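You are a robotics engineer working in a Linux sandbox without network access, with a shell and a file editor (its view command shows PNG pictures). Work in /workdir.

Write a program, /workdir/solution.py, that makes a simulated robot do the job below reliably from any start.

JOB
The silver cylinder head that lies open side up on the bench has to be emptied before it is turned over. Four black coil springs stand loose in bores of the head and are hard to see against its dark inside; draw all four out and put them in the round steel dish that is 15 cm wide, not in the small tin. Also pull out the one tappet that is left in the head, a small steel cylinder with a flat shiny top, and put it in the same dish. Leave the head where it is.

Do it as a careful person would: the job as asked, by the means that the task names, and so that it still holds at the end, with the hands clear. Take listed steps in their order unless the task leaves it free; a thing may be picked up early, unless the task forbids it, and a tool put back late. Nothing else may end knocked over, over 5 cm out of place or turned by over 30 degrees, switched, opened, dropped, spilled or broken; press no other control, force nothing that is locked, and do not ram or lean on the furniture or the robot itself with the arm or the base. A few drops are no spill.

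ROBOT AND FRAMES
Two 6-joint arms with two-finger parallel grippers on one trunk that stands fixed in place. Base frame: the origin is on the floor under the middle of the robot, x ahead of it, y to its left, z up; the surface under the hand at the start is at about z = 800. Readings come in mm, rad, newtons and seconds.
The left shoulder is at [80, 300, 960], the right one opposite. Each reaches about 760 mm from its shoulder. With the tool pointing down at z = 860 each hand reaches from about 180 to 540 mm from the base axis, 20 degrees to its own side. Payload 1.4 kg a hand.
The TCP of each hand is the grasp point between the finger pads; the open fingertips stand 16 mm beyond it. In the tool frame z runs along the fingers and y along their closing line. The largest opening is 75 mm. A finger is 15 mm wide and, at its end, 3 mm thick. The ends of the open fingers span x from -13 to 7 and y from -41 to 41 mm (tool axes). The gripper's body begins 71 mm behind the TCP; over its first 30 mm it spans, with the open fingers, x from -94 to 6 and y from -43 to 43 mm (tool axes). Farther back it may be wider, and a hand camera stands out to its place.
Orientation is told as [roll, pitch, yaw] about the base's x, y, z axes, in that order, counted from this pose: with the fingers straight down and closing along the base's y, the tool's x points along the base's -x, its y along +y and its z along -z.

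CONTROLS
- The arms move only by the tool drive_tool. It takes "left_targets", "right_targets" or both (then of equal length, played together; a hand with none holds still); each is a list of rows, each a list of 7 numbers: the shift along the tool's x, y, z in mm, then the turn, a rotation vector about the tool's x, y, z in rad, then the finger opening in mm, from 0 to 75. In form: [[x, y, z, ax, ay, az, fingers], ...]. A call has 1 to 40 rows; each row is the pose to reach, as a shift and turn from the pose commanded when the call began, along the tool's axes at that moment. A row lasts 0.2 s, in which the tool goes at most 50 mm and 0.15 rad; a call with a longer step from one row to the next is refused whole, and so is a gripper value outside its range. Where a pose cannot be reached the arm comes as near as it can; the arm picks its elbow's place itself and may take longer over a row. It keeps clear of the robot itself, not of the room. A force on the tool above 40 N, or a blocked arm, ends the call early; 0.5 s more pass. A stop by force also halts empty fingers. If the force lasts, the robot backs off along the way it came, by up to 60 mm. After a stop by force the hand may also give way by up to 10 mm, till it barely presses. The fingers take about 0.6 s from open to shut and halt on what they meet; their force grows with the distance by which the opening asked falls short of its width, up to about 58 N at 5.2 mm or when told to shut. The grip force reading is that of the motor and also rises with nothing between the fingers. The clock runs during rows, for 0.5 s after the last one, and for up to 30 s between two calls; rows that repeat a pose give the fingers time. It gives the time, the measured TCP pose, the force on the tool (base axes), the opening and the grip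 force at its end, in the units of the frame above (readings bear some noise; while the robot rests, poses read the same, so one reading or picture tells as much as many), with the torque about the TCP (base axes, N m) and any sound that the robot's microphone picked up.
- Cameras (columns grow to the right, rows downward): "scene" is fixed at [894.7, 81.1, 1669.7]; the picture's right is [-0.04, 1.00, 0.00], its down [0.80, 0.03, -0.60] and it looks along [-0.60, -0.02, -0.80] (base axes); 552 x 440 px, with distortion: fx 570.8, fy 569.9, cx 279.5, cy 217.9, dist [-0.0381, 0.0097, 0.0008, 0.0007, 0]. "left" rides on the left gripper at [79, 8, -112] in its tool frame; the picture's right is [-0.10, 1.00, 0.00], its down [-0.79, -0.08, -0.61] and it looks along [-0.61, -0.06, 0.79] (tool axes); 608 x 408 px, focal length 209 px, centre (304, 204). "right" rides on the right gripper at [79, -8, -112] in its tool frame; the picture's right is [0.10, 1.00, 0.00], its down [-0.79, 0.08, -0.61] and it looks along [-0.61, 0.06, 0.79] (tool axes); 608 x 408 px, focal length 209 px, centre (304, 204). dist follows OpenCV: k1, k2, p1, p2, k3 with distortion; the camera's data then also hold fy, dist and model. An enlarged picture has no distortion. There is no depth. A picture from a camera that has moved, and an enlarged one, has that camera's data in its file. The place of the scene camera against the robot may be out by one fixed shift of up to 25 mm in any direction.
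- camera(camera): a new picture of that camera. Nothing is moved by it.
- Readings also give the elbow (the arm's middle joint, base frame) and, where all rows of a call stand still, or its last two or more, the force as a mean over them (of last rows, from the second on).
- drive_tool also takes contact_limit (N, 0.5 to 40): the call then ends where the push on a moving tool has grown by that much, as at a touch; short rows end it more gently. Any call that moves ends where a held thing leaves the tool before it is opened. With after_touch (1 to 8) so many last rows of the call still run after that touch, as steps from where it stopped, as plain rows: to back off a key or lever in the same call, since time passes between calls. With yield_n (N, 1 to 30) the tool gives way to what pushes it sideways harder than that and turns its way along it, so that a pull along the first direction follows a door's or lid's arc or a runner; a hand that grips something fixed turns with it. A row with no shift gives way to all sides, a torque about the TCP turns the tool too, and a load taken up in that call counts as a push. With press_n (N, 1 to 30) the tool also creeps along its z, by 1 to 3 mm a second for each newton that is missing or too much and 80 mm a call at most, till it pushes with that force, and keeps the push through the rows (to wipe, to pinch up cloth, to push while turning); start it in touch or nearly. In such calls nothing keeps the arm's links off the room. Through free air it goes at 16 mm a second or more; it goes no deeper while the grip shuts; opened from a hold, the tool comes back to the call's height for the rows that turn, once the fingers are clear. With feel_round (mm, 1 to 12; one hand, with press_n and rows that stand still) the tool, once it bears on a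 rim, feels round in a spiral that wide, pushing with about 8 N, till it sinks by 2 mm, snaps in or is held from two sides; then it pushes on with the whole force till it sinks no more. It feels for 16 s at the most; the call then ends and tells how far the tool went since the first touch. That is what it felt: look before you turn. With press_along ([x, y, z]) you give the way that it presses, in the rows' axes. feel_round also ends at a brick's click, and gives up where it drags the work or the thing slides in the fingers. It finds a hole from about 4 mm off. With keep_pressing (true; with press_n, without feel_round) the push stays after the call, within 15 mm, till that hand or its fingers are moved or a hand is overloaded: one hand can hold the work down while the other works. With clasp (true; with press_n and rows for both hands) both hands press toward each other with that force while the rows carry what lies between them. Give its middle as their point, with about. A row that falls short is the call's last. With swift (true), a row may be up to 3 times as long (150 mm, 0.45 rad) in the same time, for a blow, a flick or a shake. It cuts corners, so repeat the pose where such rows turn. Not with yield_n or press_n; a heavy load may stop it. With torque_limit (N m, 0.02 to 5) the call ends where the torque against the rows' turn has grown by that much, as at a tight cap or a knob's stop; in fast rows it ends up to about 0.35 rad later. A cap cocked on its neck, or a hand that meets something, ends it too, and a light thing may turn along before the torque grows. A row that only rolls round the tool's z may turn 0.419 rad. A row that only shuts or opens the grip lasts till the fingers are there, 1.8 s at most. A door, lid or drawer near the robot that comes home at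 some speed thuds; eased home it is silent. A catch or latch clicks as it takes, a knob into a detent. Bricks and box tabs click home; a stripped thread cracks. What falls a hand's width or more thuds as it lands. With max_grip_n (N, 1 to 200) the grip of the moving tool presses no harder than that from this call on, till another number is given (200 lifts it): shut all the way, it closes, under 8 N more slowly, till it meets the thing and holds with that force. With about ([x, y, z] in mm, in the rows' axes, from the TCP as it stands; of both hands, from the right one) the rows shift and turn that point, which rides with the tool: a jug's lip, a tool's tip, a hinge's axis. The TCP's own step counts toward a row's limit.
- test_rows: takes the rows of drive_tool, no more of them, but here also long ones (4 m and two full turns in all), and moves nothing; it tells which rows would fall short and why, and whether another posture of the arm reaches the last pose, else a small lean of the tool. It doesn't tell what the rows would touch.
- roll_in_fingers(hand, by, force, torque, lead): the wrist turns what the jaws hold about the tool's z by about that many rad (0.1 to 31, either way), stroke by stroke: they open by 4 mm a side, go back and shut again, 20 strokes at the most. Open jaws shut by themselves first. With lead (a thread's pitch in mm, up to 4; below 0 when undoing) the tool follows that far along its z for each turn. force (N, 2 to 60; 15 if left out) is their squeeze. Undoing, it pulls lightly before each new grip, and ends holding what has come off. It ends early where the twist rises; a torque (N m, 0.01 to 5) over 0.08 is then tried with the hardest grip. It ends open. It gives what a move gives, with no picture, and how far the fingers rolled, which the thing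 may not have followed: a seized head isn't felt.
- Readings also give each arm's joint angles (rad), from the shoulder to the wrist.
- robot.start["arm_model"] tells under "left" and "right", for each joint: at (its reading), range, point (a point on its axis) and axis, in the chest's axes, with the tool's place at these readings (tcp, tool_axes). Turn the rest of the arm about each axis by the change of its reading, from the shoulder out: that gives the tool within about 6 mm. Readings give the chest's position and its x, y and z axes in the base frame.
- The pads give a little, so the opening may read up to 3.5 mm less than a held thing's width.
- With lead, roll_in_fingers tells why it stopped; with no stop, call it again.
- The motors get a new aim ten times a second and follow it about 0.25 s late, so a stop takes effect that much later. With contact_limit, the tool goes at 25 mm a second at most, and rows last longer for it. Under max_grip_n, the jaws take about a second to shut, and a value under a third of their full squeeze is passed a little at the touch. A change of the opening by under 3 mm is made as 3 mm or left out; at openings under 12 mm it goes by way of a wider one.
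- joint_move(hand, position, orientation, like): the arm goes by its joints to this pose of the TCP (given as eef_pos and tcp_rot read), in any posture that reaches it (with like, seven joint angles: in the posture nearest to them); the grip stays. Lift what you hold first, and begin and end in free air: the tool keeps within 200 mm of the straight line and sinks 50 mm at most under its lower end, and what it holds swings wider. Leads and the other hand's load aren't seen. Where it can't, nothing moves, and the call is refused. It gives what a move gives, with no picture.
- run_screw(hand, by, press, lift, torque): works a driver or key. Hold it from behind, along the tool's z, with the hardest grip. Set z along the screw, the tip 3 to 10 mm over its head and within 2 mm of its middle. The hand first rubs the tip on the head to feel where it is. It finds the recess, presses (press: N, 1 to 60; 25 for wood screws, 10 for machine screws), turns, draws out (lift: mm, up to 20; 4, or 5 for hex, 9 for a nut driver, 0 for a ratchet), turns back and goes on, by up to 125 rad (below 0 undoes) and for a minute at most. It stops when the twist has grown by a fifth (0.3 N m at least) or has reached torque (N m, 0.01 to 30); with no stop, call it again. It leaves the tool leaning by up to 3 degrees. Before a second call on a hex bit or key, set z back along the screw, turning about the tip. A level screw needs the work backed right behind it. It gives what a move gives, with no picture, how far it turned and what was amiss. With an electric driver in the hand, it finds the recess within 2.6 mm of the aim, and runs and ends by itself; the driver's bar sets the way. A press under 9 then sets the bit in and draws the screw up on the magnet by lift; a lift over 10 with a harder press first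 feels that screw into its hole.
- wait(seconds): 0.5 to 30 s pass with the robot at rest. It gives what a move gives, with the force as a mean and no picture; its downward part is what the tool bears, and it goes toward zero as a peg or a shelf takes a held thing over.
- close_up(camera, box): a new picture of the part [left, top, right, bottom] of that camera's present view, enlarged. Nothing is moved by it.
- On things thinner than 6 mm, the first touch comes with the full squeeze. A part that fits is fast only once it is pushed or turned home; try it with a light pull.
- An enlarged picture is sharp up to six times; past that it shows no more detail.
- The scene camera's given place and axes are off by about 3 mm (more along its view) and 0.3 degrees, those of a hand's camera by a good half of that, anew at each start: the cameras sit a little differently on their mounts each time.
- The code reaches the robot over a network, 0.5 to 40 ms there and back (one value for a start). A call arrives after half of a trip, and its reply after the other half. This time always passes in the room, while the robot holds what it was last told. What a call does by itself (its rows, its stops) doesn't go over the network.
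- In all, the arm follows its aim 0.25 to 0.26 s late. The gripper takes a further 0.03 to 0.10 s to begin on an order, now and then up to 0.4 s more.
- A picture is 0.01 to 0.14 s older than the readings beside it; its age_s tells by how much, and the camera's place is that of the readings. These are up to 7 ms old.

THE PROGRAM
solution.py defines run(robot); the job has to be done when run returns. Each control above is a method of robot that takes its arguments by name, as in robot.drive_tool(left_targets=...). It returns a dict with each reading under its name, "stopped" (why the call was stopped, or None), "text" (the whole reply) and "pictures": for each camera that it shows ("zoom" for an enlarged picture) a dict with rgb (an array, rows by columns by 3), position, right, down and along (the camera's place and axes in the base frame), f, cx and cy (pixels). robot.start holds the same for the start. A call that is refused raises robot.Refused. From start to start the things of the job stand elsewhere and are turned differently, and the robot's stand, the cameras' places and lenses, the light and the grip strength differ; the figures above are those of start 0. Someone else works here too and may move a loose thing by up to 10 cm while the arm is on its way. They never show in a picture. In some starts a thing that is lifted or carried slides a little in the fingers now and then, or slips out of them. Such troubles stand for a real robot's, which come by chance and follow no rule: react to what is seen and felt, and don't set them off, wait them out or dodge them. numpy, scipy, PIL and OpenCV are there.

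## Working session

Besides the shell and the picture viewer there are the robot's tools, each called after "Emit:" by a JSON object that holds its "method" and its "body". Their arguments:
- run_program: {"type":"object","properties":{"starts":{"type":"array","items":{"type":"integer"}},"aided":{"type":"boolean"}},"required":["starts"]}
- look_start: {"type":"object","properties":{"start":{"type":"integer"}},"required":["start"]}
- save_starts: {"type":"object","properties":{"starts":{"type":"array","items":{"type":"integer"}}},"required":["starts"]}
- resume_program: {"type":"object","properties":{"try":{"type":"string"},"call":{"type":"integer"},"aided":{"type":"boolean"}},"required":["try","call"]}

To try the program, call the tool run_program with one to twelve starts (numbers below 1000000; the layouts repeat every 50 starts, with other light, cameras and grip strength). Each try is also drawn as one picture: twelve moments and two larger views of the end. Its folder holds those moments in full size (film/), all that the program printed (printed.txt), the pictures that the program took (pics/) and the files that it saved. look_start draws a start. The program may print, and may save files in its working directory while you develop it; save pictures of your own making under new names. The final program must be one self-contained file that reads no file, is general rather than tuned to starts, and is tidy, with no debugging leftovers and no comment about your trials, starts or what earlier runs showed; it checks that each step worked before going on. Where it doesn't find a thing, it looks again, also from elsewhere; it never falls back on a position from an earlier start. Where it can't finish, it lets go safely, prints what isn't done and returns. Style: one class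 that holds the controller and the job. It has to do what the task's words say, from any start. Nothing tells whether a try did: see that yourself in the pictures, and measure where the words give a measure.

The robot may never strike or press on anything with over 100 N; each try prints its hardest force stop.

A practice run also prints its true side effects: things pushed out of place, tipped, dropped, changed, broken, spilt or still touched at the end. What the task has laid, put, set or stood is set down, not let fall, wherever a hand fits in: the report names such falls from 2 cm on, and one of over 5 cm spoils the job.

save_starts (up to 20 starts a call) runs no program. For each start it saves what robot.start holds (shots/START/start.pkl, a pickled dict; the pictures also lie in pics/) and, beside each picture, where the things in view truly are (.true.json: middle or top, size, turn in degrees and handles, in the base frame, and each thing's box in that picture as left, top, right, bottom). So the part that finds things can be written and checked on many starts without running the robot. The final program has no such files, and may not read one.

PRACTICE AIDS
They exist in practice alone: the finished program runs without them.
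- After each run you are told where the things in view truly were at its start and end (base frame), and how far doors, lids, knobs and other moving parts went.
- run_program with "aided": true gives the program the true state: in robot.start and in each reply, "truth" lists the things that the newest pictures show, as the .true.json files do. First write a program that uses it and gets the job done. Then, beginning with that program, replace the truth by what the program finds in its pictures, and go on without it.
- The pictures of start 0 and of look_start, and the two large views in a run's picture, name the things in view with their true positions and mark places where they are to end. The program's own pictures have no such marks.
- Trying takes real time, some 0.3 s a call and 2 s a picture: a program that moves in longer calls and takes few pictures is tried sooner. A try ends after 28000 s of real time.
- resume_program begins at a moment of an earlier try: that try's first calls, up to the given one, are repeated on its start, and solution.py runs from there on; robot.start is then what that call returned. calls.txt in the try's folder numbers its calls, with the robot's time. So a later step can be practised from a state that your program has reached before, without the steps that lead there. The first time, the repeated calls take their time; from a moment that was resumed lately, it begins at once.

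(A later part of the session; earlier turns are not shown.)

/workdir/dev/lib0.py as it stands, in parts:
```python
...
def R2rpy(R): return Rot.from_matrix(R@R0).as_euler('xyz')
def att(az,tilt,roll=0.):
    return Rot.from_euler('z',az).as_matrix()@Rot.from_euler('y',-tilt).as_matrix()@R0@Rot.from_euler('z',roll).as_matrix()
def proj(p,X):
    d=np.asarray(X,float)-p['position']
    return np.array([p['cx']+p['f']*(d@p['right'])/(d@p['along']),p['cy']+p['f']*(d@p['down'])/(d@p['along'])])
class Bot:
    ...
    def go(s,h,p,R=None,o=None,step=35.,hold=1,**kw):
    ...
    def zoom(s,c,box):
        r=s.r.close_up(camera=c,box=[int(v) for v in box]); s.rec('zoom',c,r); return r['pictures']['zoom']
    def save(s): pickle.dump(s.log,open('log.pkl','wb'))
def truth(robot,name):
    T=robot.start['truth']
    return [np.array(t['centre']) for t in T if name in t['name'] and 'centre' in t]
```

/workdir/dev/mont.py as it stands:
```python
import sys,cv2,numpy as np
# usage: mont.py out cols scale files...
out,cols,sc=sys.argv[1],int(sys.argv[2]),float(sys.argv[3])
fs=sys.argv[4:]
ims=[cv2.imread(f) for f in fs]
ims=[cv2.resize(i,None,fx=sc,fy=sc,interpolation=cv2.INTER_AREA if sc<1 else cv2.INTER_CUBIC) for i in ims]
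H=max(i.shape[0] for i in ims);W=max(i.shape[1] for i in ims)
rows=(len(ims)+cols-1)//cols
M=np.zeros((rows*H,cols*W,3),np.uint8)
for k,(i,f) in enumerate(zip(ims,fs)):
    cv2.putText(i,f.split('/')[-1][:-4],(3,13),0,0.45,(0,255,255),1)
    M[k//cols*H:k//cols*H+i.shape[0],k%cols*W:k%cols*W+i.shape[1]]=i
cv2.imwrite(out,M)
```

```bash
cd /workdir; ls runs/004_start0 runs/004_start0/pics/*.png; python3 - <<'E'
import pickle,sys,numpy as np
sys.path.insert(0,'dev'); from lib0 import *
np.set_printoptions(precision=3,suppress=True)
L=pickle.load(open('runs/004_start0/log.pkl','rb'))
for e in L:
    if e['tag']=='go':
        h=e['h'];s=e['state']
        print(h,s['t'],e['cmd'][h][0],R2rpy(e['cmd'][h][1]),s[h+'_eef_pos'],s[h+'_tcp_rot'],s[h+'_joint angles'],s[h+'_ft_force'],[l for l in e['text'].split('\n') if not l.startswith(('left_','right_','chest','t:'))])
E
python3 dev/mont.py dev/v.png 3 1 runs/004_start0/pics/0{04,06,08,10}_zoom.png runs/004_start0/pics/011_left.png
```

```text
runs/004_start0/pics/000_left.png
runs/004_start0/pics/000_right.png
runs/004_start0/pics/000_scene.png
runs/004_start0/pics/005_zoom.png
runs/004_start0/pics/007_zoom.png
runs/004_start0/pics/010_zoom.png
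runs/004_start0/pics/012_zoom.png
runs/004_start0/pics/013_left.png
runs/004_start0/pics/017_right.png
runs/004_start0/pics/019_right.png
runs/004_start0/pics/021_right.png
runs/004_start0/pics/024_right.png
runs/004_start0/pics/026_right.png

runs/004_start0:
calls.txt
film
film.png
log.pkl
pics
printed.txt
solution.py
right 1.6 [ 380. -300. 1010.] [-0.009  0.006 -0.   ] [379.7, -302.0, 1003.9] [-0.009, 0.023, 0.001] [-0.002, 0.389, 0.0, 1.267, 1.508, 1.58, -0.002] [-0.4, -1.5, -2.1] ["right joints allow a turn about the tool's z of: [2.094, -2.094]"]
left 3.1 [ 380.  300. 1010.] [-0.007 -0.003  0.   ] [379.7, 300.7, 1004.2] [-0.007, 0.014, 0.0] [-0.005, 0.379, 0.0, 1.278, 1.497, 1.564, -0.005] [0.8, 0.6, -1.7] ["left joints allow a turn about the tool's z of: [2.094, -2.094]"]
left 5.4 [ 560.  150. 1050.] [ 0.   -0.93  0.  ] [558.9, 151.3, 1057.5] [-0.021, -0.941, 0.016] [0.36, 0.34, 0.0, 1.363, 0.529, 1.85, 0.227] [-0.2, 0.6, 0.9] ["left joints allow a turn about the tool's z of: [2.269, -1.745]"]
left 8.9 [ 560.  150. 1050.] [ 0.93  -0.    -1.571] [561.5, 149.9, 1045.1] [0.918, 0.002, -1.571] [0.485, 0.347, 0.0, 1.518, 0.419, 1.951, -1.262] [4.8, -2.8, 1.9] ["left joints allow a turn about the tool's z of: [0.698, -3.316]"]
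left 15.1 [ 560.  150. 1050.] [-0.93  -0.     1.571] [560.9, 148.5, 1043.7] [-0.916, -0.012, 1.566] [0.284, 0.213, 0.0, 1.703, 0.328, 1.799, 1.735] [3.6, -1.3, 1.5] ["left joints allow a turn about the tool's z of: [3.84, -0.175]"]
left 19.0 [ 560.  150. 1050.] [-0.   -0.93 -0.4 ] [559.4, 152.4, 1052.5] [0.001, -0.941, -0.388] [0.262, 0.316, 0.0, 1.421, 0.469, 1.471, -0.073] [-5.1, 1.3, -2.5] ["left joints allow a turn about the tool's z of: [1.92, -2.094]"]
left 21.6 [ 380.  300. 1010.] [0. 0. 0.] [381.1, 297.5, 1013.2] [-0.002, -0.019, -0.009] [0.007, 0.36, 0.0, 1.265, 1.499, 1.569, -0.002] [-0.7, -0.8, 0.2] ["left joints allow a turn about the tool's z of: [2.094, -2.094]"]
right 23.7 [ 501.408  -76.49  1020.937] [ 0.    -0.35   0.469] [484.9, -105.2, 1022.7] [0.014, -0.325, 0.402] [0.426, 0.819, 0.0, 0.478, 1.52, 1.564, 0.023] [-1.9, -0.9, -0.1] ['right hand out of reach, approached as far as the arm can: row 8 (row 8: joint 4 at its end (1 is at the shoulder); short by 34.0 mm and 0.07 rad)', "right joints allow a turn about the tool's z of: [2.094, -2.094]"]
right 24.8 [516.704 -68.745 973.969] [ 0.    -0.35   0.469] [495.1, -100.4, 970.1] [0.014, -0.305, 0.403] [0.426, 0.773, 0.0, 0.784, 1.279, 1.564, 0.023] [0.7, 0.2, -0.5] ["right joints allow a turn about the tool's z of: [2.094, -2.094]"]
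right 26.1 [ 481.626  -86.507 1009.534] [ 0.    -0.6    0.469] [464.3, -114.9, 1005.6] [0.016, -0.56, 0.4] [0.426, 0.318, 0.0, 1.407, 0.855, 1.571, 0.023] [3.4, 2.0, 1.6] ["right joints allow a turn about the tool's z of: [2.094, -2.094]"]
right 27.3 [506.813 -73.754 968.267] [ 0.    -0.6    0.469] [486.9, -104.0, 971.4] [0.015, -0.574, 0.4] [0.429, 0.403, 0.0, 1.429, 0.733, 1.571, 0.024] [-0.1, -0.9, 1.7] ["right joints allow a turn about the tool's z of: [2.094, -2.094]"]
right 28.4 [493.601 -80.444 968.802] [-0.    -0.8    0.469] [474.2, -109.4, 963.3] [0.018, -0.754, 0.394] [0.431, 0.213, 0.0, 1.794, 0.379, 1.578, 0.026] [6.8, 2.2, 1.9] ["right joints allow a turn about the tool's z of: [2.094, -2.094]"][ WARN:0@0.016] global loadsave.cpp:275 findDecoder imread_('runs/004_start0/pics/004_zoom.png'): can't open/read file: check file path/integrity
[ WARN:0@0.016] global loadsave.cpp:275 findDecoder imread_('runs/004_start0/pics/006_zoom.png'): can't open/read file: check file path/integrity
[ WARN:0@0.016] global loadsave.cpp:275 findDecoder imread_('runs/004_start0/pics/008_zoom.png'): can't open/read file: check file path/integrity
[ WARN:0@0.028] global loadsave.cpp:275 findDecoder imread_('runs/004_start0/pics/011_left.png'): can't open/read file: check file path/integrity
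Traceback (most recent call last):
  File "/workdir/dev/mont.py", line 6, in <module>
    ims=[cv2.resize(i,None,fx=sc,fy=sc,interpolation=cv2.INTER_AREA if sc<1 else cv2.INTER_CUBIC) for i in ims]
         ~~~~~~~~~~^^^^^^^^^^^^^^^^^^^^^^^^^^^^^^^^^^^^^^^^^^^^^^^^^^^^^^^^^^^^^^^^^^^^^^^^^^^^^^
cv2.error: OpenCV(4.12.0) /io/opencv/modules/imgproc/src/resize.cpp:4208: error: (-215:Assertion failed) !ssize.empty() in function 'resize'
```

View /workdir/dev/v.png

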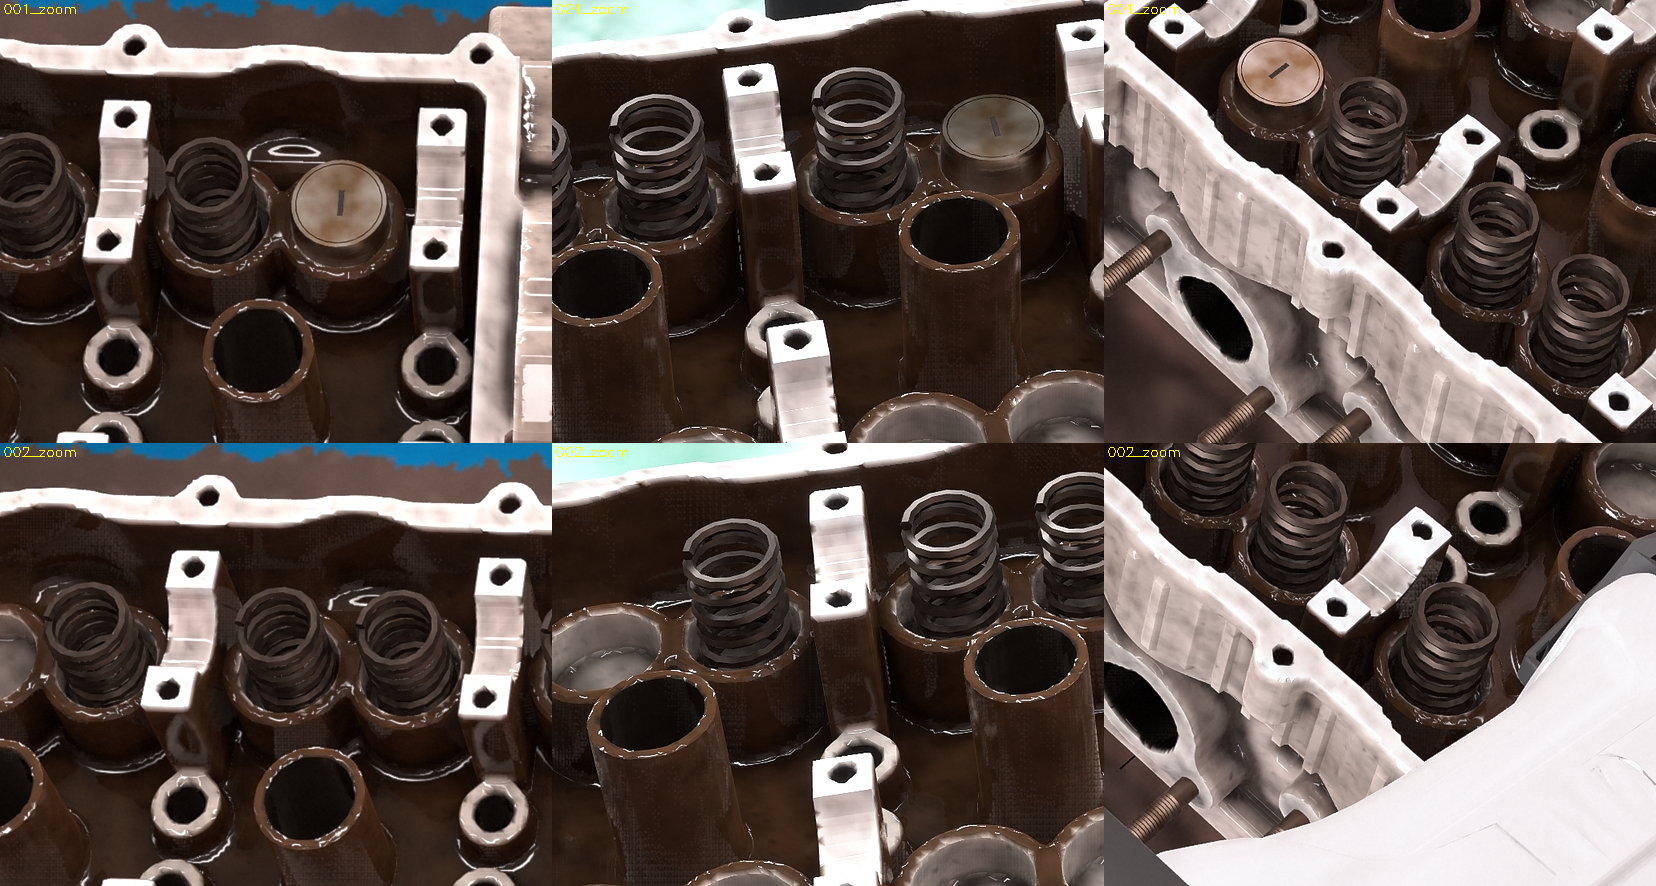

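```bash
cd /workdir; python3 dev/mont.py dev/v.png 3 1 runs/004_start0/pics/*zoom.png runs/004_start0/pics/013_left.png;  python3 dev/mont.py dev/v2.png 3 1 runs/004_start0/pics/0{17,19,21,24,26}_right.png; cat runs/004_start0/calls.txt | tr '\n' ';'
```

```text
1 1.6 s drive_tool;2 3.1 s drive_tool;3 5.4 s drive_tool;4 5.4 s close_up;5 8.9 s drive_tool;6 8.9 s close_up;7 15.1 s drive_tool;8 15.1 s close_up;9 19.0 s drive_tool;10 19.0 s close_up;11 19.0 s camera;12 21.6 s drive_tool;13 23.7 s drive_tool;14 23.7 s camera;15 24.8 s drive_tool;16 24.8 s camera;17 26.1 s drive_tool;18 26.1 s camera;19 27.3 s drive_tool;20 27.3 s camera;21 28.4 s drive_tool;22 28.4 s camera;
```

View /workdir/dev/v.png

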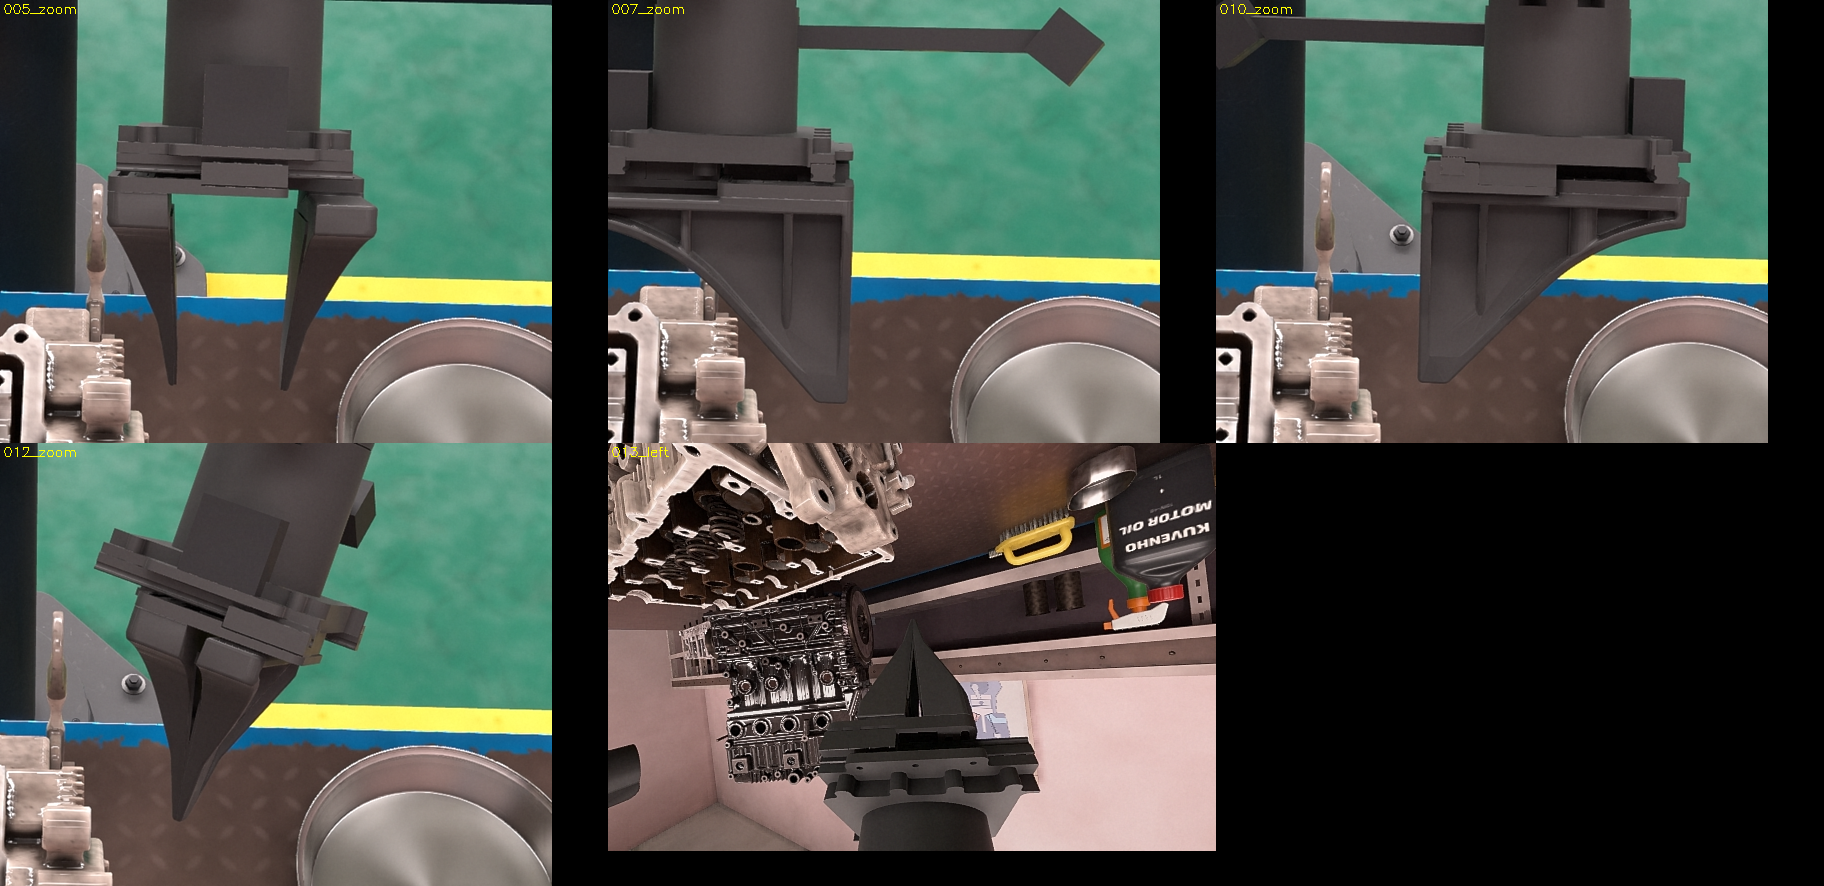

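View /workdir/dev/v2.png

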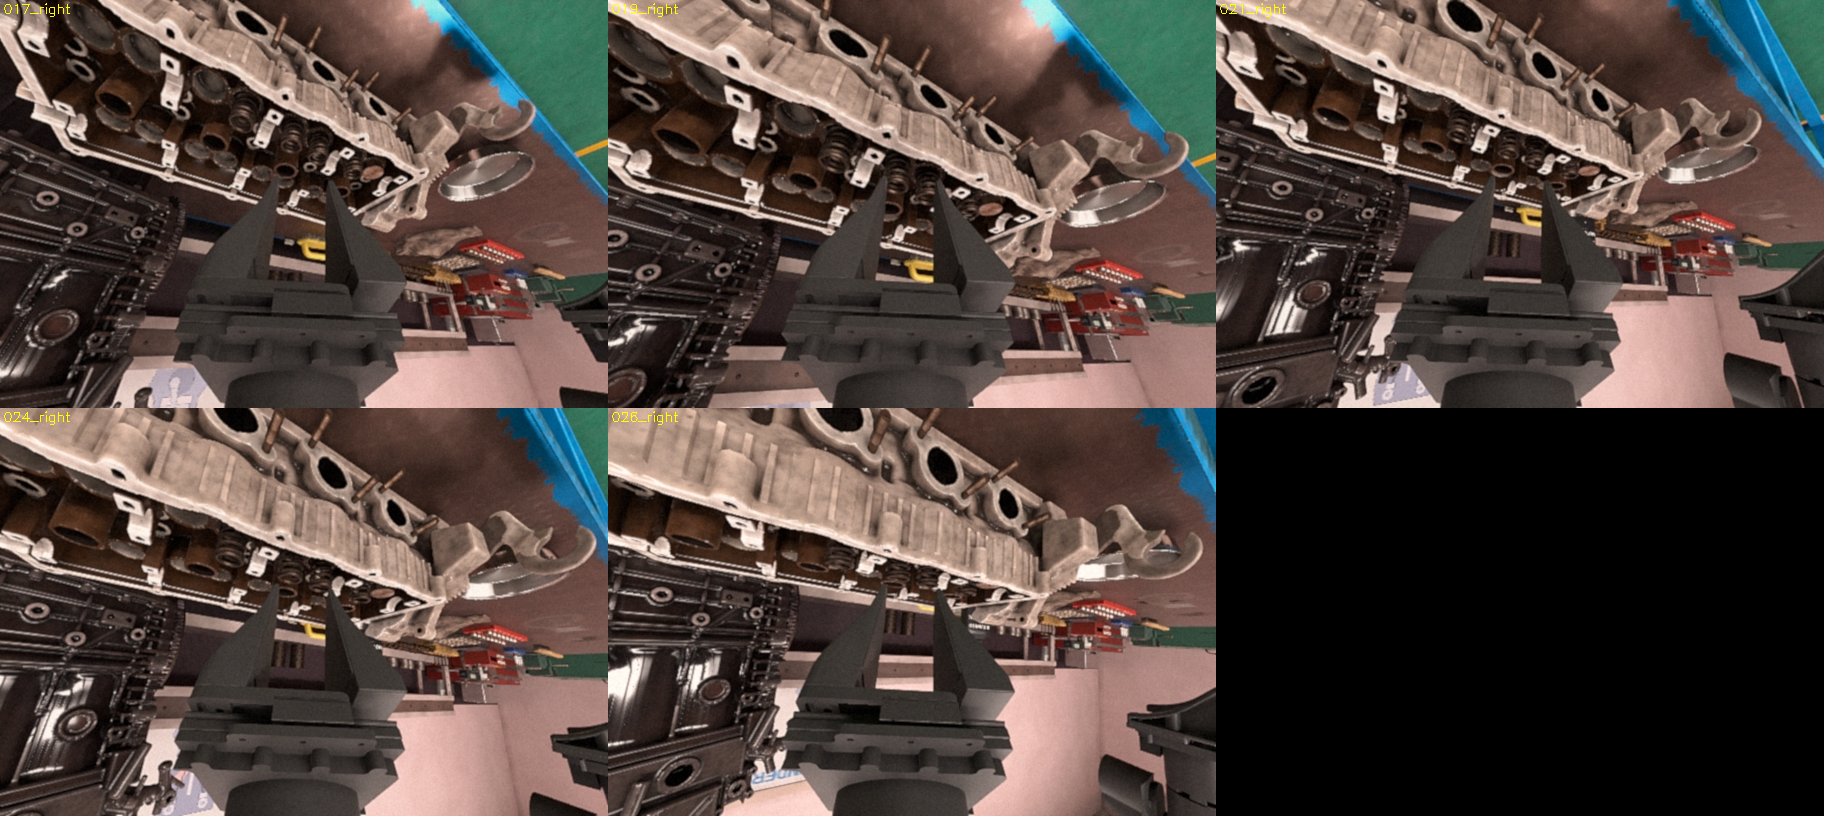

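```bash
cd /workdir; cat dev/lib0.py > solution.py; cat >> solution.py <<'E'
def run(robot):
    b=Bot(robot)
    sc=robot.start['pictures']['scene']
    tp=truth(robot,'tappet')[0]
    b.go('right',[300,-420,1010],att(-0.4,0.1));
    for off in [(45,-20,12),(45,-140,12),(45,-260,12)]:
        u=proj(sc,tp+off); d=(tp-sc['position'])@sc['along']; w=115*sc['f']/d
        box=np.array([u[0]-w,u[1]-0.8*w,u[0]+w,u[1]+0.8*w])
        box[[0,2]]-=min(0,box[0])+max(0,box[2]-552); box[[1,3]]-=min(0,box[1])+max(0,box[3]-440)
        b.zoom('scene',box)
    b.save()
E
```

```text
(no output)
```

Emit:
{"method": "run_program", "body": {"starts": [1,9,10,12,22,26,21,23], "aided": true}}

```text
start 1: the program ran to its end; ended at 2 s after 4 calls; force stops 0; side effects: none; picture: runs/005_start1/film.png
truly, at the start (base frame, mm): valve spring middle [583.0, -196.0, 916.0], turned -90.0 degrees; spring dish top [597.0, 214.0, 814.0], turned 25.0 degrees; valve spring middle [583.0, -142.0, 916.0], turned -90.0 degrees; valve spring middle [583.0, -108.0, 916.0], turned -90.0 degrees; valve spring middle [583.0, -56.0, 916.0], turned -90.0 degrees; number one tappet middle [582.0, -21.0, 907.0], turned -90.0 degrees; spring dish middle [597.0, 214.0, 821.0], turned 25.0 degrees; twin-cam cylinder head middle [588.0, -170.0, 880.0], turned -90.0 degrees
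truly, at the end (base frame, mm): valve spring middle [583.0, -196.0, 916.0], turned -90.0 degrees; spring dish top [597.0, 214.0, 814.0], turned 25.0 degrees; valve spring middle [583.0, -142.0, 916.0], turned -90.0 degrees; valve spring middle [583.0, -108.0, 916.0], turned -90.0 degrees; valve spring middle [583.0, -56.0, 916.0], turned -90.0 degrees; number one tappet middle [582.0, -21.0, 907.0], turned -90.0 degrees; spring dish middle [597.0, 214.0, 821.0], turned 25.0 degrees; twin-cam cylinder head middle [588.0, -170.0, 880.0], turned -90.0 degrees

start 9: the program ran to its end; ended at 2 s after 4 calls; force stops 0; side effects: none; picture: runs/005_start9/film.png
truly, at the start (base frame, mm): valve spring middle [533.0, -296.0, 916.0], turned -90.0 degrees; spring dish top [652.0, 179.0, 814.0], turned -64.0 degrees; valve spring middle [533.0, -242.0, 916.0], turned -90.0 degrees; valve spring middle [533.0, -208.0, 916.0], turned -90.0 degrees; valve spring middle [533.0, -156.0, 916.0], turned -90.0 degrees; number one tappet middle [532.0, -121.0, 907.0], turned -90.0 degrees; twin-cam cylinder head middle [538.0, -270.0, 880.0], turned -90.0 degrees; spring dish middle [652.0, 179.0, 821.0], turned -64.0 degrees; cotton rag middle [801.0, 457.0, 817.0], its own corners [[872.0, 560.0, 801.0], [893.0, 417.0, 801.0], [813.0, 492.0, 847.0], [665.0, 562.0, 801.0]], 23% lying open
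truly, at the end (base frame, mm): valve spring middle [533.0, -296.0, 916.0], turned -90.0 degrees; spring dish top [652.0, 179.0, 814.0], turned -64.0 degrees; valve spring middle [533.0, -242.0, 916.0], turned -90.0 degrees; valve spring middle [533.0, -208.0, 916.0], turned -90.0 degrees; valve spring middle [533.0, -156.0, 916.0], turned -90.0 degrees; number one tappet middle [532.0, -121.0, 907.0], turned -90.0 degrees; spring dish middle [652.0, 179.0, 821.0], turned -64.0 degrees; twin-cam cylinder head middle [538.0, -270.0, 880.0], turned -90.0 degrees; cotton rag middle [801.0, 457.0, 817.0], its own corners [[872.0, 560.0, 801.0], [893.0, 417.0, 801.0], [813.0, 492.0, 847.0], [665.0, 562.0, 801.0]], 23% lying open

start 10: the program ran to its end; ended at 2 s after 4 calls; force stops 0; side effects: none; picture: runs/005_start10/film.png
truly, at the start (base frame, mm): valve spring middle [583.0, -196.0, 916.0], turned -90.0 degrees; spring dish top [553.0, 284.0, 814.0], turned -125.0 degrees; valve spring middle [583.0, -142.0, 916.0], turned -90.0 degrees; valve spring middle [583.0, -108.0, 916.0], turned -90.0 degrees; valve spring middle [583.0, -56.0, 916.0], turned -90.0 degrees; number one tappet middle [582.0, -21.0, 907.0], turned -90.0 degrees; spring dish middle [553.0, 284.0, 821.0], turned -125.0 degrees; twin-cam cylinder head middle [588.0, -170.0, 880.0], turned -90.0 degrees
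truly, at the end (base frame, mm): valve spring middle [583.0, -196.0, 916.0], turned -90.0 degrees; spring dish top [553.0, 284.0, 814.0], turned -125.0 degrees; valve spring middle [583.0, -142.0, 916.0], turned -90.0 degrees; valve spring middle [583.0, -108.0, 916.0], turned -90.0 degrees; valve spring middle [583.0, -56.0, 916.0], turned -90.0 degrees; number one tappet middle [582.0, -21.0, 907.0], turned -90.0 degrees; spring dish middle [553.0, 284.0, 821.0], turned -125.0 degrees

start 12: the program ran to its end; ended at 2 s after 4 calls; force stops 0; side effects: none; picture: runs/005_start12/film.png
truly, at the start (base frame, mm): valve spring middle [483.0, -196.0, 916.0], turned -90.0 degrees; spring dish top [561.0, 285.0, 814.0], turned -121.0 degrees; valve spring middle [483.0, -142.0, 916.0], turned -90.0 degrees; valve spring middle [483.0, -108.0, 916.0], turned -90.0 degrees; valve spring middle [483.0, -56.0, 916.0], turned -90.0 degrees; number one tappet middle [482.0, -21.0, 907.0], turned -90.0 degrees; spring dish middle [561.0, 285.0, 821.0], turned -121.0 degrees; twin-cam cylinder head middle [488.0, -170.0, 880.0], turned -90.0 degrees; cotton rag middle [751.0, 557.0, 817.0], its own corners [[822.0, 660.0, 801.0], [843.0, 517.0, 801.0], [763.0, 592.0, 847.0], [615.0, 662.0, 801.0]], 23% lying open
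truly, at the end (base frame, mm): valve spring middle [483.0, -196.0, 916.0], turned -90.0 degrees; spring dish top [561.0, 285.0, 814.0], turned -121.0 degrees; valve spring middle [483.0, -142.0, 916.0], turned -90.0 degrees; valve spring middle [483.0, -108.0, 916.0], turned -90.0 degrees; valve spring middle [483.0, -56.0, 916.0], turned -90.0 degrees; number one tappet middle [482.0, -21.0, 907.0], turned -90.0 degrees; spring dish middle [561.0, 285.0, 821.0], turned -121.0 degrees; twin-cam cylinder head middle [488.0, -170.0, 880.0], turned -90.0 degrees; cotton rag middle [751.0, 557.0, 817.0], its own corners [[822.0, 660.0, 801.0], [843.0, 517.0, 801.0], [763.0, 592.0, 847.0], [615.0, 662.0, 801.0]], 23% lying open

start 22: the program ran to its end; ended at 2 s after 4 calls; force stops 0; side effects: none; picture: runs/005_start22/film.png
truly, at the start (base frame, mm): valve spring middle [483.0, -196.0, 916.0], turned -90.0 degrees; spring dish top [538.0, 267.0, 814.0], turned 132.0 degrees; valve spring middle [483.0, -142.0, 916.0], turned -90.0 degrees; valve spring middle [483.0, -108.0, 916.0], turned -90.0 degrees; valve spring middle [483.0, -56.0, 916.0], turned -90.0 degrees; number one tappet middle [482.0, -21.0, 907.0], turned -90.0 degrees; spring dish middle [538.0, 267.0, 821.0], turned 132.0 degrees; twin-cam cylinder head middle [488.0, -170.0, 880.0], turned -90.0 degrees; cotton rag middle [751.0, 557.0, 817.0], its own corners [[822.0, 660.0, 801.0], [843.0, 517.0, 801.0], [763.0, 592.0, 847.0], [615.0, 662.0, 801.0]], 23% lying open
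truly, at the end (base frame, mm): valve spring middle [483.0, -196.0, 916.0], turned -90.0 degrees; spring dish top [538.0, 267.0, 814.0], turned 132.0 degrees; valve spring middle [483.0, -142.0, 916.0], turned -90.0 degrees; valve spring middle [483.0, -108.0, 916.0], turned -90.0 degrees; valve spring middle [483.0, -56.0, 916.0], turned -90.0 degrees; number one tappet middle [482.0, -21.0, 907.0], turned -90.0 degrees; spring dish middle [538.0, 267.0, 821.0], turned 132.0 degrees; twin-cam cylinder head middle [488.0, -170.0, 880.0], turned -90.0 degrees; cotton rag middle [751.0, 557.0, 817.0], its own corners [[822.0, 660.0, 801.0], [843.0, 517.0, 801.0], [763.0, 592.0, 847.0], [615.0, 662.0, 801.0]], 23% lying open

start 26: the program ran to its end; ended at 2 s after 4 calls; force stops 0; side effects: none; picture: runs/005_start26/film.png
truly, at the start (base frame, mm): valve spring middle [533.0, -196.0, 916.0], turned -90.0 degrees; spring dish top [514.0, 210.0, 814.0], turned -57.0 degrees; valve spring middle [533.0, -142.0, 916.0], turned -90.0 degrees; valve spring middle [533.0, -108.0, 916.0], turned -90.0 degrees; valve spring middle [533.0, -56.0, 916.0], turned -90.0 degrees; number one tappet middle [532.0, -21.0, 907.0], turned -90.0 degrees; spring dish middle [514.0, 210.0, 821.0], turned -57.0 degrees; twin-cam cylinder head middle [538.0, -170.0, 880.0], turned -90.0 degrees
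truly, at the end (base frame, mm): valve spring middle [533.0, -196.0, 916.0], turned -90.0 degrees; spring dish top [514.0, 210.0, 814.0], turned -57.0 degrees; valve spring middle [533.0, -142.0, 916.0], turned -90.0 degrees; valve spring middle [533.0, -108.0, 916.0], turned -90.0 degrees; valve spring middle [533.0, -56.0, 916.0], turned -90.0 degrees; number one tappet middle [532.0, -21.0, 907.0], turned -90.0 degrees; spring dish middle [514.0, 210.0, 821.0], turned -57.0 degrees; twin-cam cylinder head middle [538.0, -170.0, 880.0], turned -90.0 degrees

start 21: the program ran to its end; ended at 2 s after 4 calls; force stops 0; side effects: none; picture: runs/005_start21/film.png
truly, at the start (base frame, mm): valve spring middle [583.0, -196.0, 916.0], turned -90.0 degrees; spring dish top [520.0, 177.0, 814.0], turned 173.0 degrees; valve spring middle [583.0, -142.0, 916.0], turned -90.0 degrees; valve spring middle [583.0, -108.0, 916.0], turned -90.0 degrees; valve spring middle [583.0, -56.0, 916.0], turned -90.0 degrees; number one tappet middle [582.0, -21.0, 907.0], turned -90.0 degrees; spring dish middle [520.0, 177.0, 821.0], turned 173.0 degrees; twin-cam cylinder head middle [588.0, -170.0, 880.0], turned -90.0 degrees
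truly, at the end (base frame, mm): valve spring middle [583.0, -196.0, 916.0], turned -90.0 degrees; spring dish top [520.0, 177.0, 814.0], turned 173.0 degrees; valve spring middle [583.0, -142.0, 916.0], turned -90.0 degrees; valve spring middle [583.0, -108.0, 916.0], turned -90.0 degrees; valve spring middle [583.0, -56.0, 916.0], turned -90.0 degrees; number one tappet middle [582.0, -21.0, 907.0], turned -90.0 degrees; spring dish middle [520.0, 177.0, 821.0], turned 173.0 degrees

start 23: the program ran to its end; ended at 2 s after 4 calls; force stops 0; side effects: none; picture: runs/005_start23/film.png
truly, at the start (base frame, mm): valve spring middle [583.0, -246.0, 916.0], turned -90.0 degrees; spring dish top [741.0, 183.0, 814.0], turned -177.0 degrees; valve spring middle [583.0, -192.0, 916.0], turned -90.0 degrees; valve spring middle [583.0, -158.0, 916.0], turned -90.0 degrees; valve spring middle [583.0, -106.0, 916.0], turned -90.0 degrees; number one tappet middle [582.0, -71.0, 907.0], turned -90.0 degrees; twin-cam cylinder head middle [588.0, -220.0, 880.0], turned -90.0 degrees; spring dish middle [741.0, 183.0, 821.0], turned -177.0 degrees
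truly, at the end (base frame, mm): valve spring middle [583.0, -246.0, 916.0], turned -90.0 degrees; spring dish top [741.0, 183.0, 814.0], turned -177.0 degrees; valve spring middle [583.0, -192.0, 916.0], turned -90.0 degrees; valve spring middle [583.0, -158.0, 916.0], turned -90.0 degrees; valve spring middle [583.0, -106.0, 916.0], turned -90.0 degrees; number one tappet middle [582.0, -71.0, 907.0], turned -90.0 degrees; spring dish middle [741.0, 183.0, 821.0], turned -177.0 degrees; twin-cam cylinder head middle [588.0, -220.0, 880.0], turned -90.0 degrees
```

```bash
cd /workdir; cat > dev/rect.py <<'E'
import pickle,sys,numpy as np,cv2
sys.path.insert(0,'dev'); from lib0 import *
def headpos(s):
    import json
    for t in json.load(open(f'shots/{s%50}/pics/000_scene.true.json'))['things']:
        if 'cylinder head' in t['name']: return np.array(t['centre'][:2]+[0.])
def projv(p,X):
    d=np.asarray(X,float)-p['position']
    z=d@p['along']
    return np.stack([p['cx']+p['f']*(d@p['right'])/z,p['cy']+p['f']*(d@p['down'])/z],-1)
def rect(p,o,z,xr=(-60,150),yr=(-260,230),k=3):
    X,Y=np.meshgrid(np.arange(xr[0],xr[1],1/k),np.arange(yr[0],yr[1],1/k),indexing='ij')
    u=projv(p,np.stack([X+o[0],Y+o[1],X*0+z],-1)).astype(np.float32)
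    return cv2.remap(p['rgb'],u[...,0]-.5,u[...,1]-.5,cv2.INTER_CUBIC)
if __name__=='__main__':
    out=[]
    for s in [9,22]:
        L=pickle.load(open(f'runs/005_start{s}/log.pkl','rb'))
        ims=[rect(e['pics']['zoom'],headpos(s),920) for e in L if e['tag']=='zoom']
        M=ims[0].copy()
        for i in ims[1:]:
            m=cv2.erode((M.sum(2)>0).astype(np.uint8),np.ones((9,9)))==0; M[m]=i[m]
        M=np.ascontiguousarray(M[:,:,::-1])
        for y in range(-250,230,50): cv2.line(M,((y+260)*3,0),((y+260)*3,12),(0,255,255)); cv2.putText(M,str(y),((y+260)*3+2,22),0,0.45,(0,255,255))
        for x in range(-50,150,25): cv2.line(M,(0,(x+60)*3),(12,(x+60)*3),(0,255,255)); cv2.putText(M,str(x),(14,(x+60)*3+4),0,0.45,(0,255,255))
        out.append(M)
    cv2.imwrite('dev/v.png',np.vstack(out))
E
python3 dev/rect.py
```

```text
(no output)
```

View /workdir/dev/v.png

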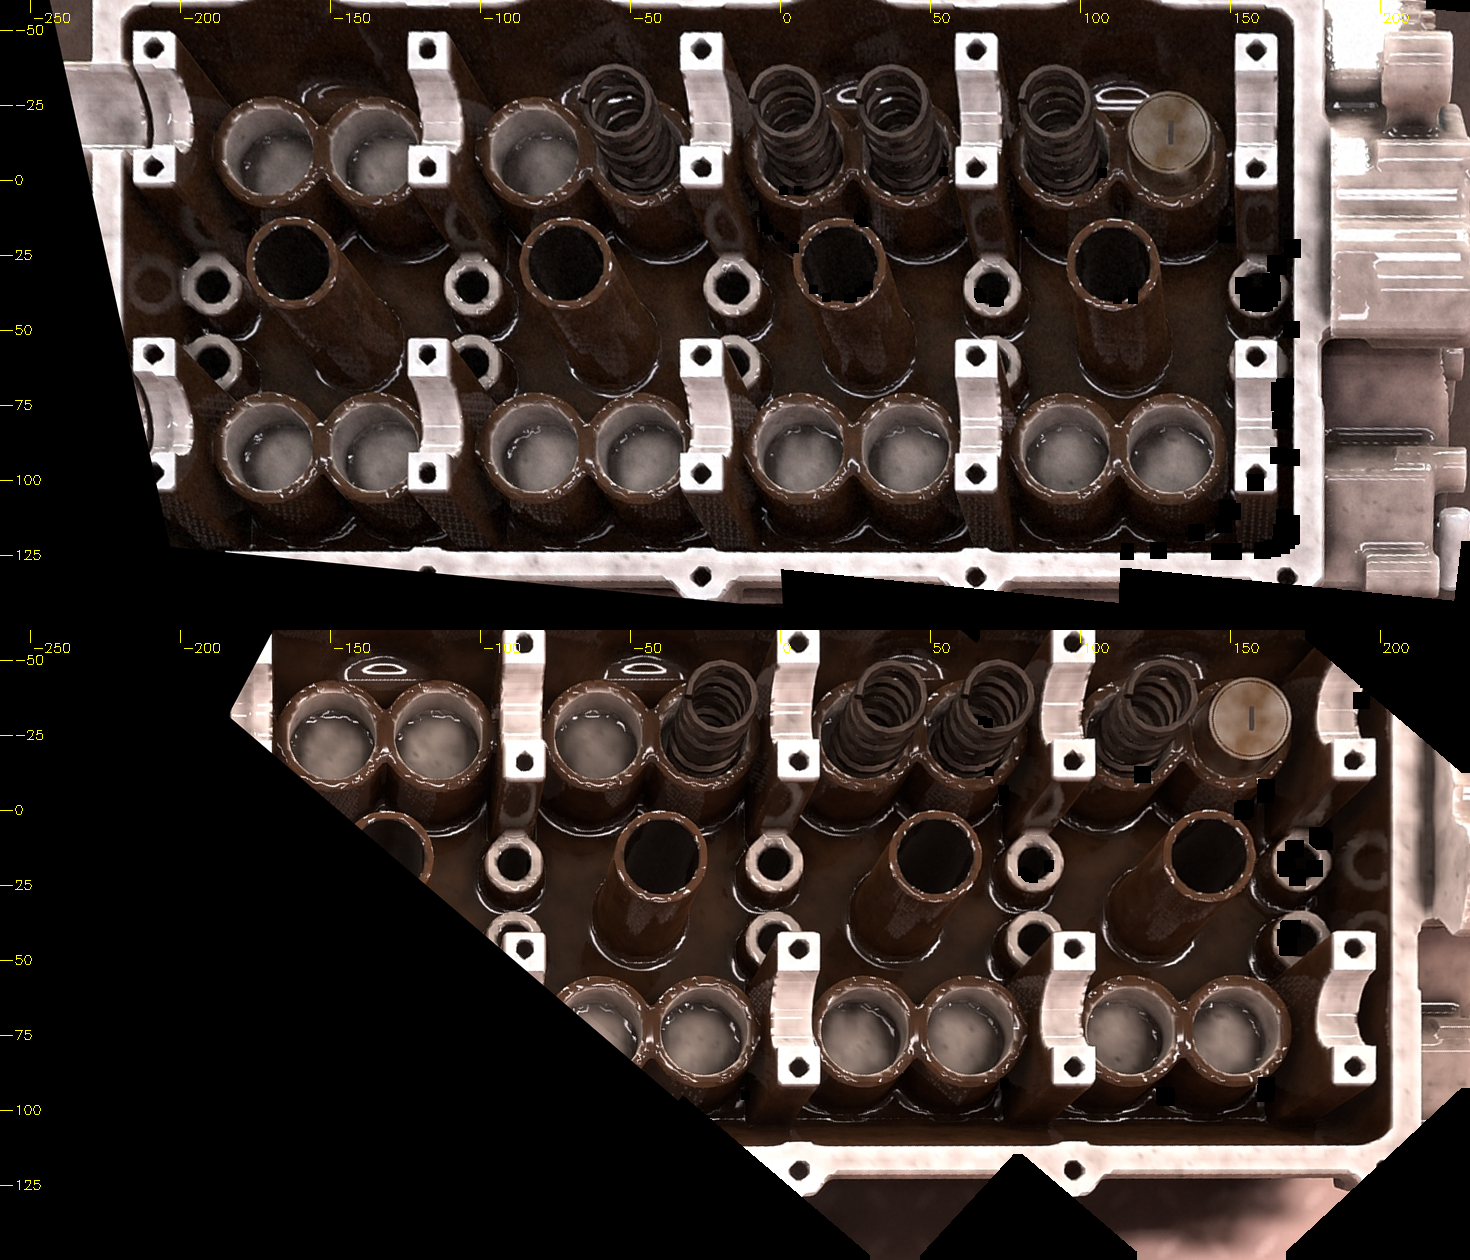

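```bash
cd /workdir; cat > dev/ba.py <<'E'
import pickle,sys,numpy as np,cv2,glob
sys.path.insert(0,'dev'); from lib0 import *; from rect import *
from scipy.optimize import least_squares
np.set_printoptions(precision=2,suppress=True,linewidth=160)
def holes(p,rad):
    g=p['rgb'].astype(np.float32).mean(2)
    m=(g<110).astype(np.uint8)
    n,lab,st,c=cv2.connectedComponentsWithStats(m,connectivity=4)
    out=[]
    for i in range(1,n):
        a=st[i,4]
        if not 0.3*np.pi*rad**2<a<1.6*np.pi*rad**2: continue
        mm=(lab==i).astype(np.uint8)
        d1=cv2.dilate(mm,np.ones((3,3)));d2=cv2.dilate(mm,np.ones((7,7)))
        ring=g[(d2>0)&(d1==0)]
        if np.median(ring)<170: continue
        w=np.clip(1-g/np.median(ring),0,1)*(d1>0)
        w=np.clip(w/0.8,0,1)
        ys,xs=np.nonzero(w)
        out.append([(xs*w[ys,xs]).sum()/w.sum()+.5,(ys*w[ys,xs]).sum()/w.sum()+.5])
    return np.array(out)
def back(p,u,z):
    d=p['along']+np.outer((u[:,0]-p['cx'])/p['f'],p['right'])+np.outer((u[:,1]-p['cy'])/p['f'],p['down'])
    return p['position']+d*((z-p['position'][2])/d[:,2])[:,None]
ys=[-180,-91,-2,87,178]
M=[[x,y,935.] for x in(-24.5,14,75,113.5) for y in ys]+[[147,y,935.] for y in ys[1:4]]+[[-58,y,935.] for y in ys[1:4]]+[[147,188,935],[-58,188,935]]
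M=np.array(M)
views=[]
for f in sorted(glob.glob('runs/00[35]_start*/pics/*zoom.json')):
    import json
    p=json.load(open(f)); p={k:np.array(v) if isinstance(v,list) else v for k,v in p.items()}
    if p['f']<800: continue
    p['rgb']=cv2.imread(f[:-4]+'png')[:,:,::-1]; s=int(f.split('start')[1].split('/')[0]); o=headpos(s)
    rad=3*p['f']/np.linalg.norm(o+[0,0,930]-p['position'])
    u=holes(p,rad)
    if len(u)<4: continue
    X=back(p,u,935)-o
    best=None
    for a in X:
        for m in M:
            t=m-a
            if np.linalg.norm(t)>40: continue
            D=np.linalg.norm((X+t)[:,None]-M,axis=2); sc=(D.min(1)<6).sum()-0.01*np.linalg.norm(t)
            if best is None or sc>best[0]: best=(sc,t,D)
    sc,t,D=best; ok=D.min(1)<7
    print(f[5:-5],len(u),ok.sum(),t)
    views.append(dict(p=p,o=o,s=s,u=u[ok],id=D.argmin(1)[ok],f=f))
S=sorted({v['s'] for v in views})
def cam(v,x):
    k=S.index(v['s']); c=x[3*len(M)+6*k:][:6]; R=Rot.from_rotvec(c[3:]).as_matrix(); p=dict(v['p'])
    p['position']=p['position']+c[:3]-v['o']
    for a in('right','down','along'): p[a]=R@p[a]
    return p
def res(x):
    P=x[:3*len(M)].reshape(-1,3); C=x[3*len(M):].reshape(-1,6)
    r=[((projv(cam(v,x),P[v['id']])-v['u'])/0.4).ravel() for v in views]
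    return np.concatenate(r+[(C[:,:3]/12).ravel(),(C[:,3:]/0.004).ravel(),((P-M)/100).ravel()])
x=least_squares(res,np.r_[M.ravel(),np.zeros(6*len(S))],loss='soft_l1').x
P=x[:3*len(M)].reshape(-1,3); cnt=np.bincount(np.concatenate([v['id'] for v in views]),minlength=len(M))
for a,c in zip(P,cnt): print(a,c)
print(x[3*len(M):].reshape(-1,6)*[1,1,1,57,57,57]); print(np.median(np.abs(res(x)))*.4)
pickle.dump((P,[dict(cam(v,x),s=v['s'],name=v['f']) for v in views]),open('dev/ba.pkl','wb'))
E
python3 dev/ba.py | tail -42
```

```text
005_start9/pics/003_zoom 11 9 [ 8.62 19.63  0.  ]
005_start9/pics/004_zoom 16 14 [ 9.41 19.64  0.  ]
[ -27.24 -174.56  948.08] 4
[-27.07 -87.22 948.43] 13
[-27.26   0.03 948.56] 18
[-27.19  87.42 948.72] 17
[-27.28 176.74 948.94] 10
[  10.54 -174.51  948.21] 5
[ 10.6  -87.14 948.4 ] 14
[ 10.41   0.2  948.51] 23
[ 10.48  87.37 948.78] 18
[ 10.44 176.63 948.95] 9
[  70.09 -174.45  948.02] 5
[ 69.98 -87.1  948.34] 14
[ 70.1    0.18 948.36] 18
[ 70.11  87.5  948.54] 19
[ 70.16 176.76 948.8 ] 9
[ 108.52 -172.09  950.02] 5
[107.8 -87.1 948.1] 6
[107.8    0.11 948.34] 12
[107.75  87.63 948.59] 16
[107.79 176.94 948.78] 9
[140.61 -86.38 948.84] 4
[140.53   0.32 948.31] 8
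[140.58  87.56 948.48] 8
[-58. -91. 935.] 0
[-58.  -2. 935.] 0
[-58.  87. 935.] 0
[140.27 186.61 948.4 ] 3
[-58. 188. 935.] 0
[[ -8.97  18.11  -2.3   -0.1    0.16  -0.45]
 [ -0.23  -8.98   2.43  -0.14  -0.08   0.06]
 [ -1.07  -9.09   2.15   0.14   0.18  -0.07]
 [ -4.6   16.08  -3.04   0.18   0.04   0.09]
 [  3.98  -7.54  -1.45  -0.01   0.     0.08]
 [ 15.37   1.13  -6.65  -0.21  -0.04  -0.12]
 [ -0.93  -3.35   1.68   0.22   0.27   0.29]
 [ 11.96   5.96   0.6   -0.1   -0.16  -0.07]
 [ 10.64   0.58  -3.74   0.02  -0.1   -0.05]
 [ -5.41  -7.1    1.14   0.05  -0.21   0.35]
 [-15.44   2.84   3.65  -0.04   0.01  -0.27]]
0.06141180450757844
```

```bash
cd /workdir; cat > dev/circ.py <<'E'
import pickle,sys,numpy as np,cv2
sys.path.insert(0,'dev'); from lib0 import *; from rect import *
from scipy.ndimage import map_coordinates,gaussian_filter
np.set_printoptions(precision=2,suppress=True,linewidth=160)
P,V=pickle.load(open('dev/ba.pkl','rb'))
for v in V: v['g']=gaussian_filter(np.log(v['rgb'].astype(np.float32).mean(2)+15),0.7)
a=np.linspace(0,2*np.pi,48,endpoint=False); U=np.c_[np.cos(a),np.sin(a),0*a]
def score(C,r):
    tot=0;n=0
    for v in V:
        uo=projv(v,C[:,None]+U*(r[:,None,None]+.4)); ui=projv(v,C[:,None]+U*(r[:,None,None]-.4))
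        m=uo[len(C)//2]
        if m.min()<8 or (m.max(0)>np.array(v['g'].shape[::-1])-8).any(): continue
        f=lambda u: map_coordinates(v['g'],[u[...,1]-.5,u[...,0]-.5],order=1)
        tot=tot+np.minimum(np.abs(f(uo)-f(ui)),0.4).mean(1);n+=1
    return tot/n,n
def fit(c,r,span=(4,4,10),rs=(0,)):
    best=np.r_[c,r]
    for st,sp,rr in[(1.,span,rs),(0.3,(1,1,1.5),(-.6,-.3,0,.3,.6))]:
        G=np.stack(np.meshgrid(*[np.arange(-s,s+.01,st) for s in sp],rr,indexing='ij'),-1).reshape(-1,4)+best
        s,n=score(G[:,:3],G[:,3]); best=G[s.argmax()]
    return best,s.max(),n
if __name__=='__main__':
    print('tappet',fit([-8,147,932],13.7))
    for y in(-27,26,61,113): print('spring',fit([-8,y,951],11))
    for y in(-61,-113): print('bore in',fit([-8,y,922],14.5,rs=(-1,0,1)))
    for y in(26,61): print('far bore in',fit([89,y,922],14.5,rs=(-1,0,1)))
    for y in(44,131): print('tube',fit([40,y,946],14,rs=(-1,0,1)))
    for z in (948.5,):
        ims=np.array([rect(v,np.zeros(3),z,xr=(-85,160),yr=(-225,235)).astype(np.float32).mean(2) for v in V]); ims[ims==0]=np.nan
        M=np.nan_to_num(np.nanmedian(ims,0)).astype(np.uint8); M=cv2.cvtColor(M,8)
        for y in range(-200,235,25): cv2.line(M,((y+225)*3,0),((y+225)*3,12),(0,255,255)); cv2.putText(M,str(y),((y+225)*3+2,22),0,0.45,(0,255,255))
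        for x in range(-75,160,25): cv2.line(M,(0,(x+85)*3),(12,(x+85)*3),(0,255,255)); cv2.putText(M,str(x),(14,(x+85)*3+4),0,0.45,(0,255,255))
        cv2.imwrite('dev/v.png',M)
E
python3 dev/circ.py 2>/dev/null
```

```text
tappet (array([ -8.1, 148.5, 937.7,  13.4]), np.float32(0.3900997), 11)
spring (array([ -7.8, -26.2, 954. ,  11.6]), np.float32(0.27472106), 18)
spring (array([ -7.8,  27.9, 954.1,  11.6]), np.float32(0.3122939), 17)
spring (array([ -7.8,  61.6, 954.1,  11.6]), np.float32(0.3070043), 15)
spring (array([ -7.8, 112.9, 954.1,  11.6]), np.float32(0.31402773), 13)
bore in (array([ -8.7, -61.4, 926.4,  14.8]), np.float32(0.24340549), 14)
bore in (array([  -8.1, -113.4,  926.3,   14.9]), np.float32(0.2286255), 9)
far bore in (array([ 87. ,  26.5, 926.9,  16.1]), np.float32(0.24216178), 9)
far bore in (array([ 88.9,  61.6, 926.1,  15.2]), np.float32(0.25932392), 16)
tube (array([ 40.2,  43.9, 947.3,  14.7]), np.float32(0.36112812), 20)
tube (array([ 40.2, 131.2, 947.7,  14.7]), np.float32(0.35816777), 12)
```

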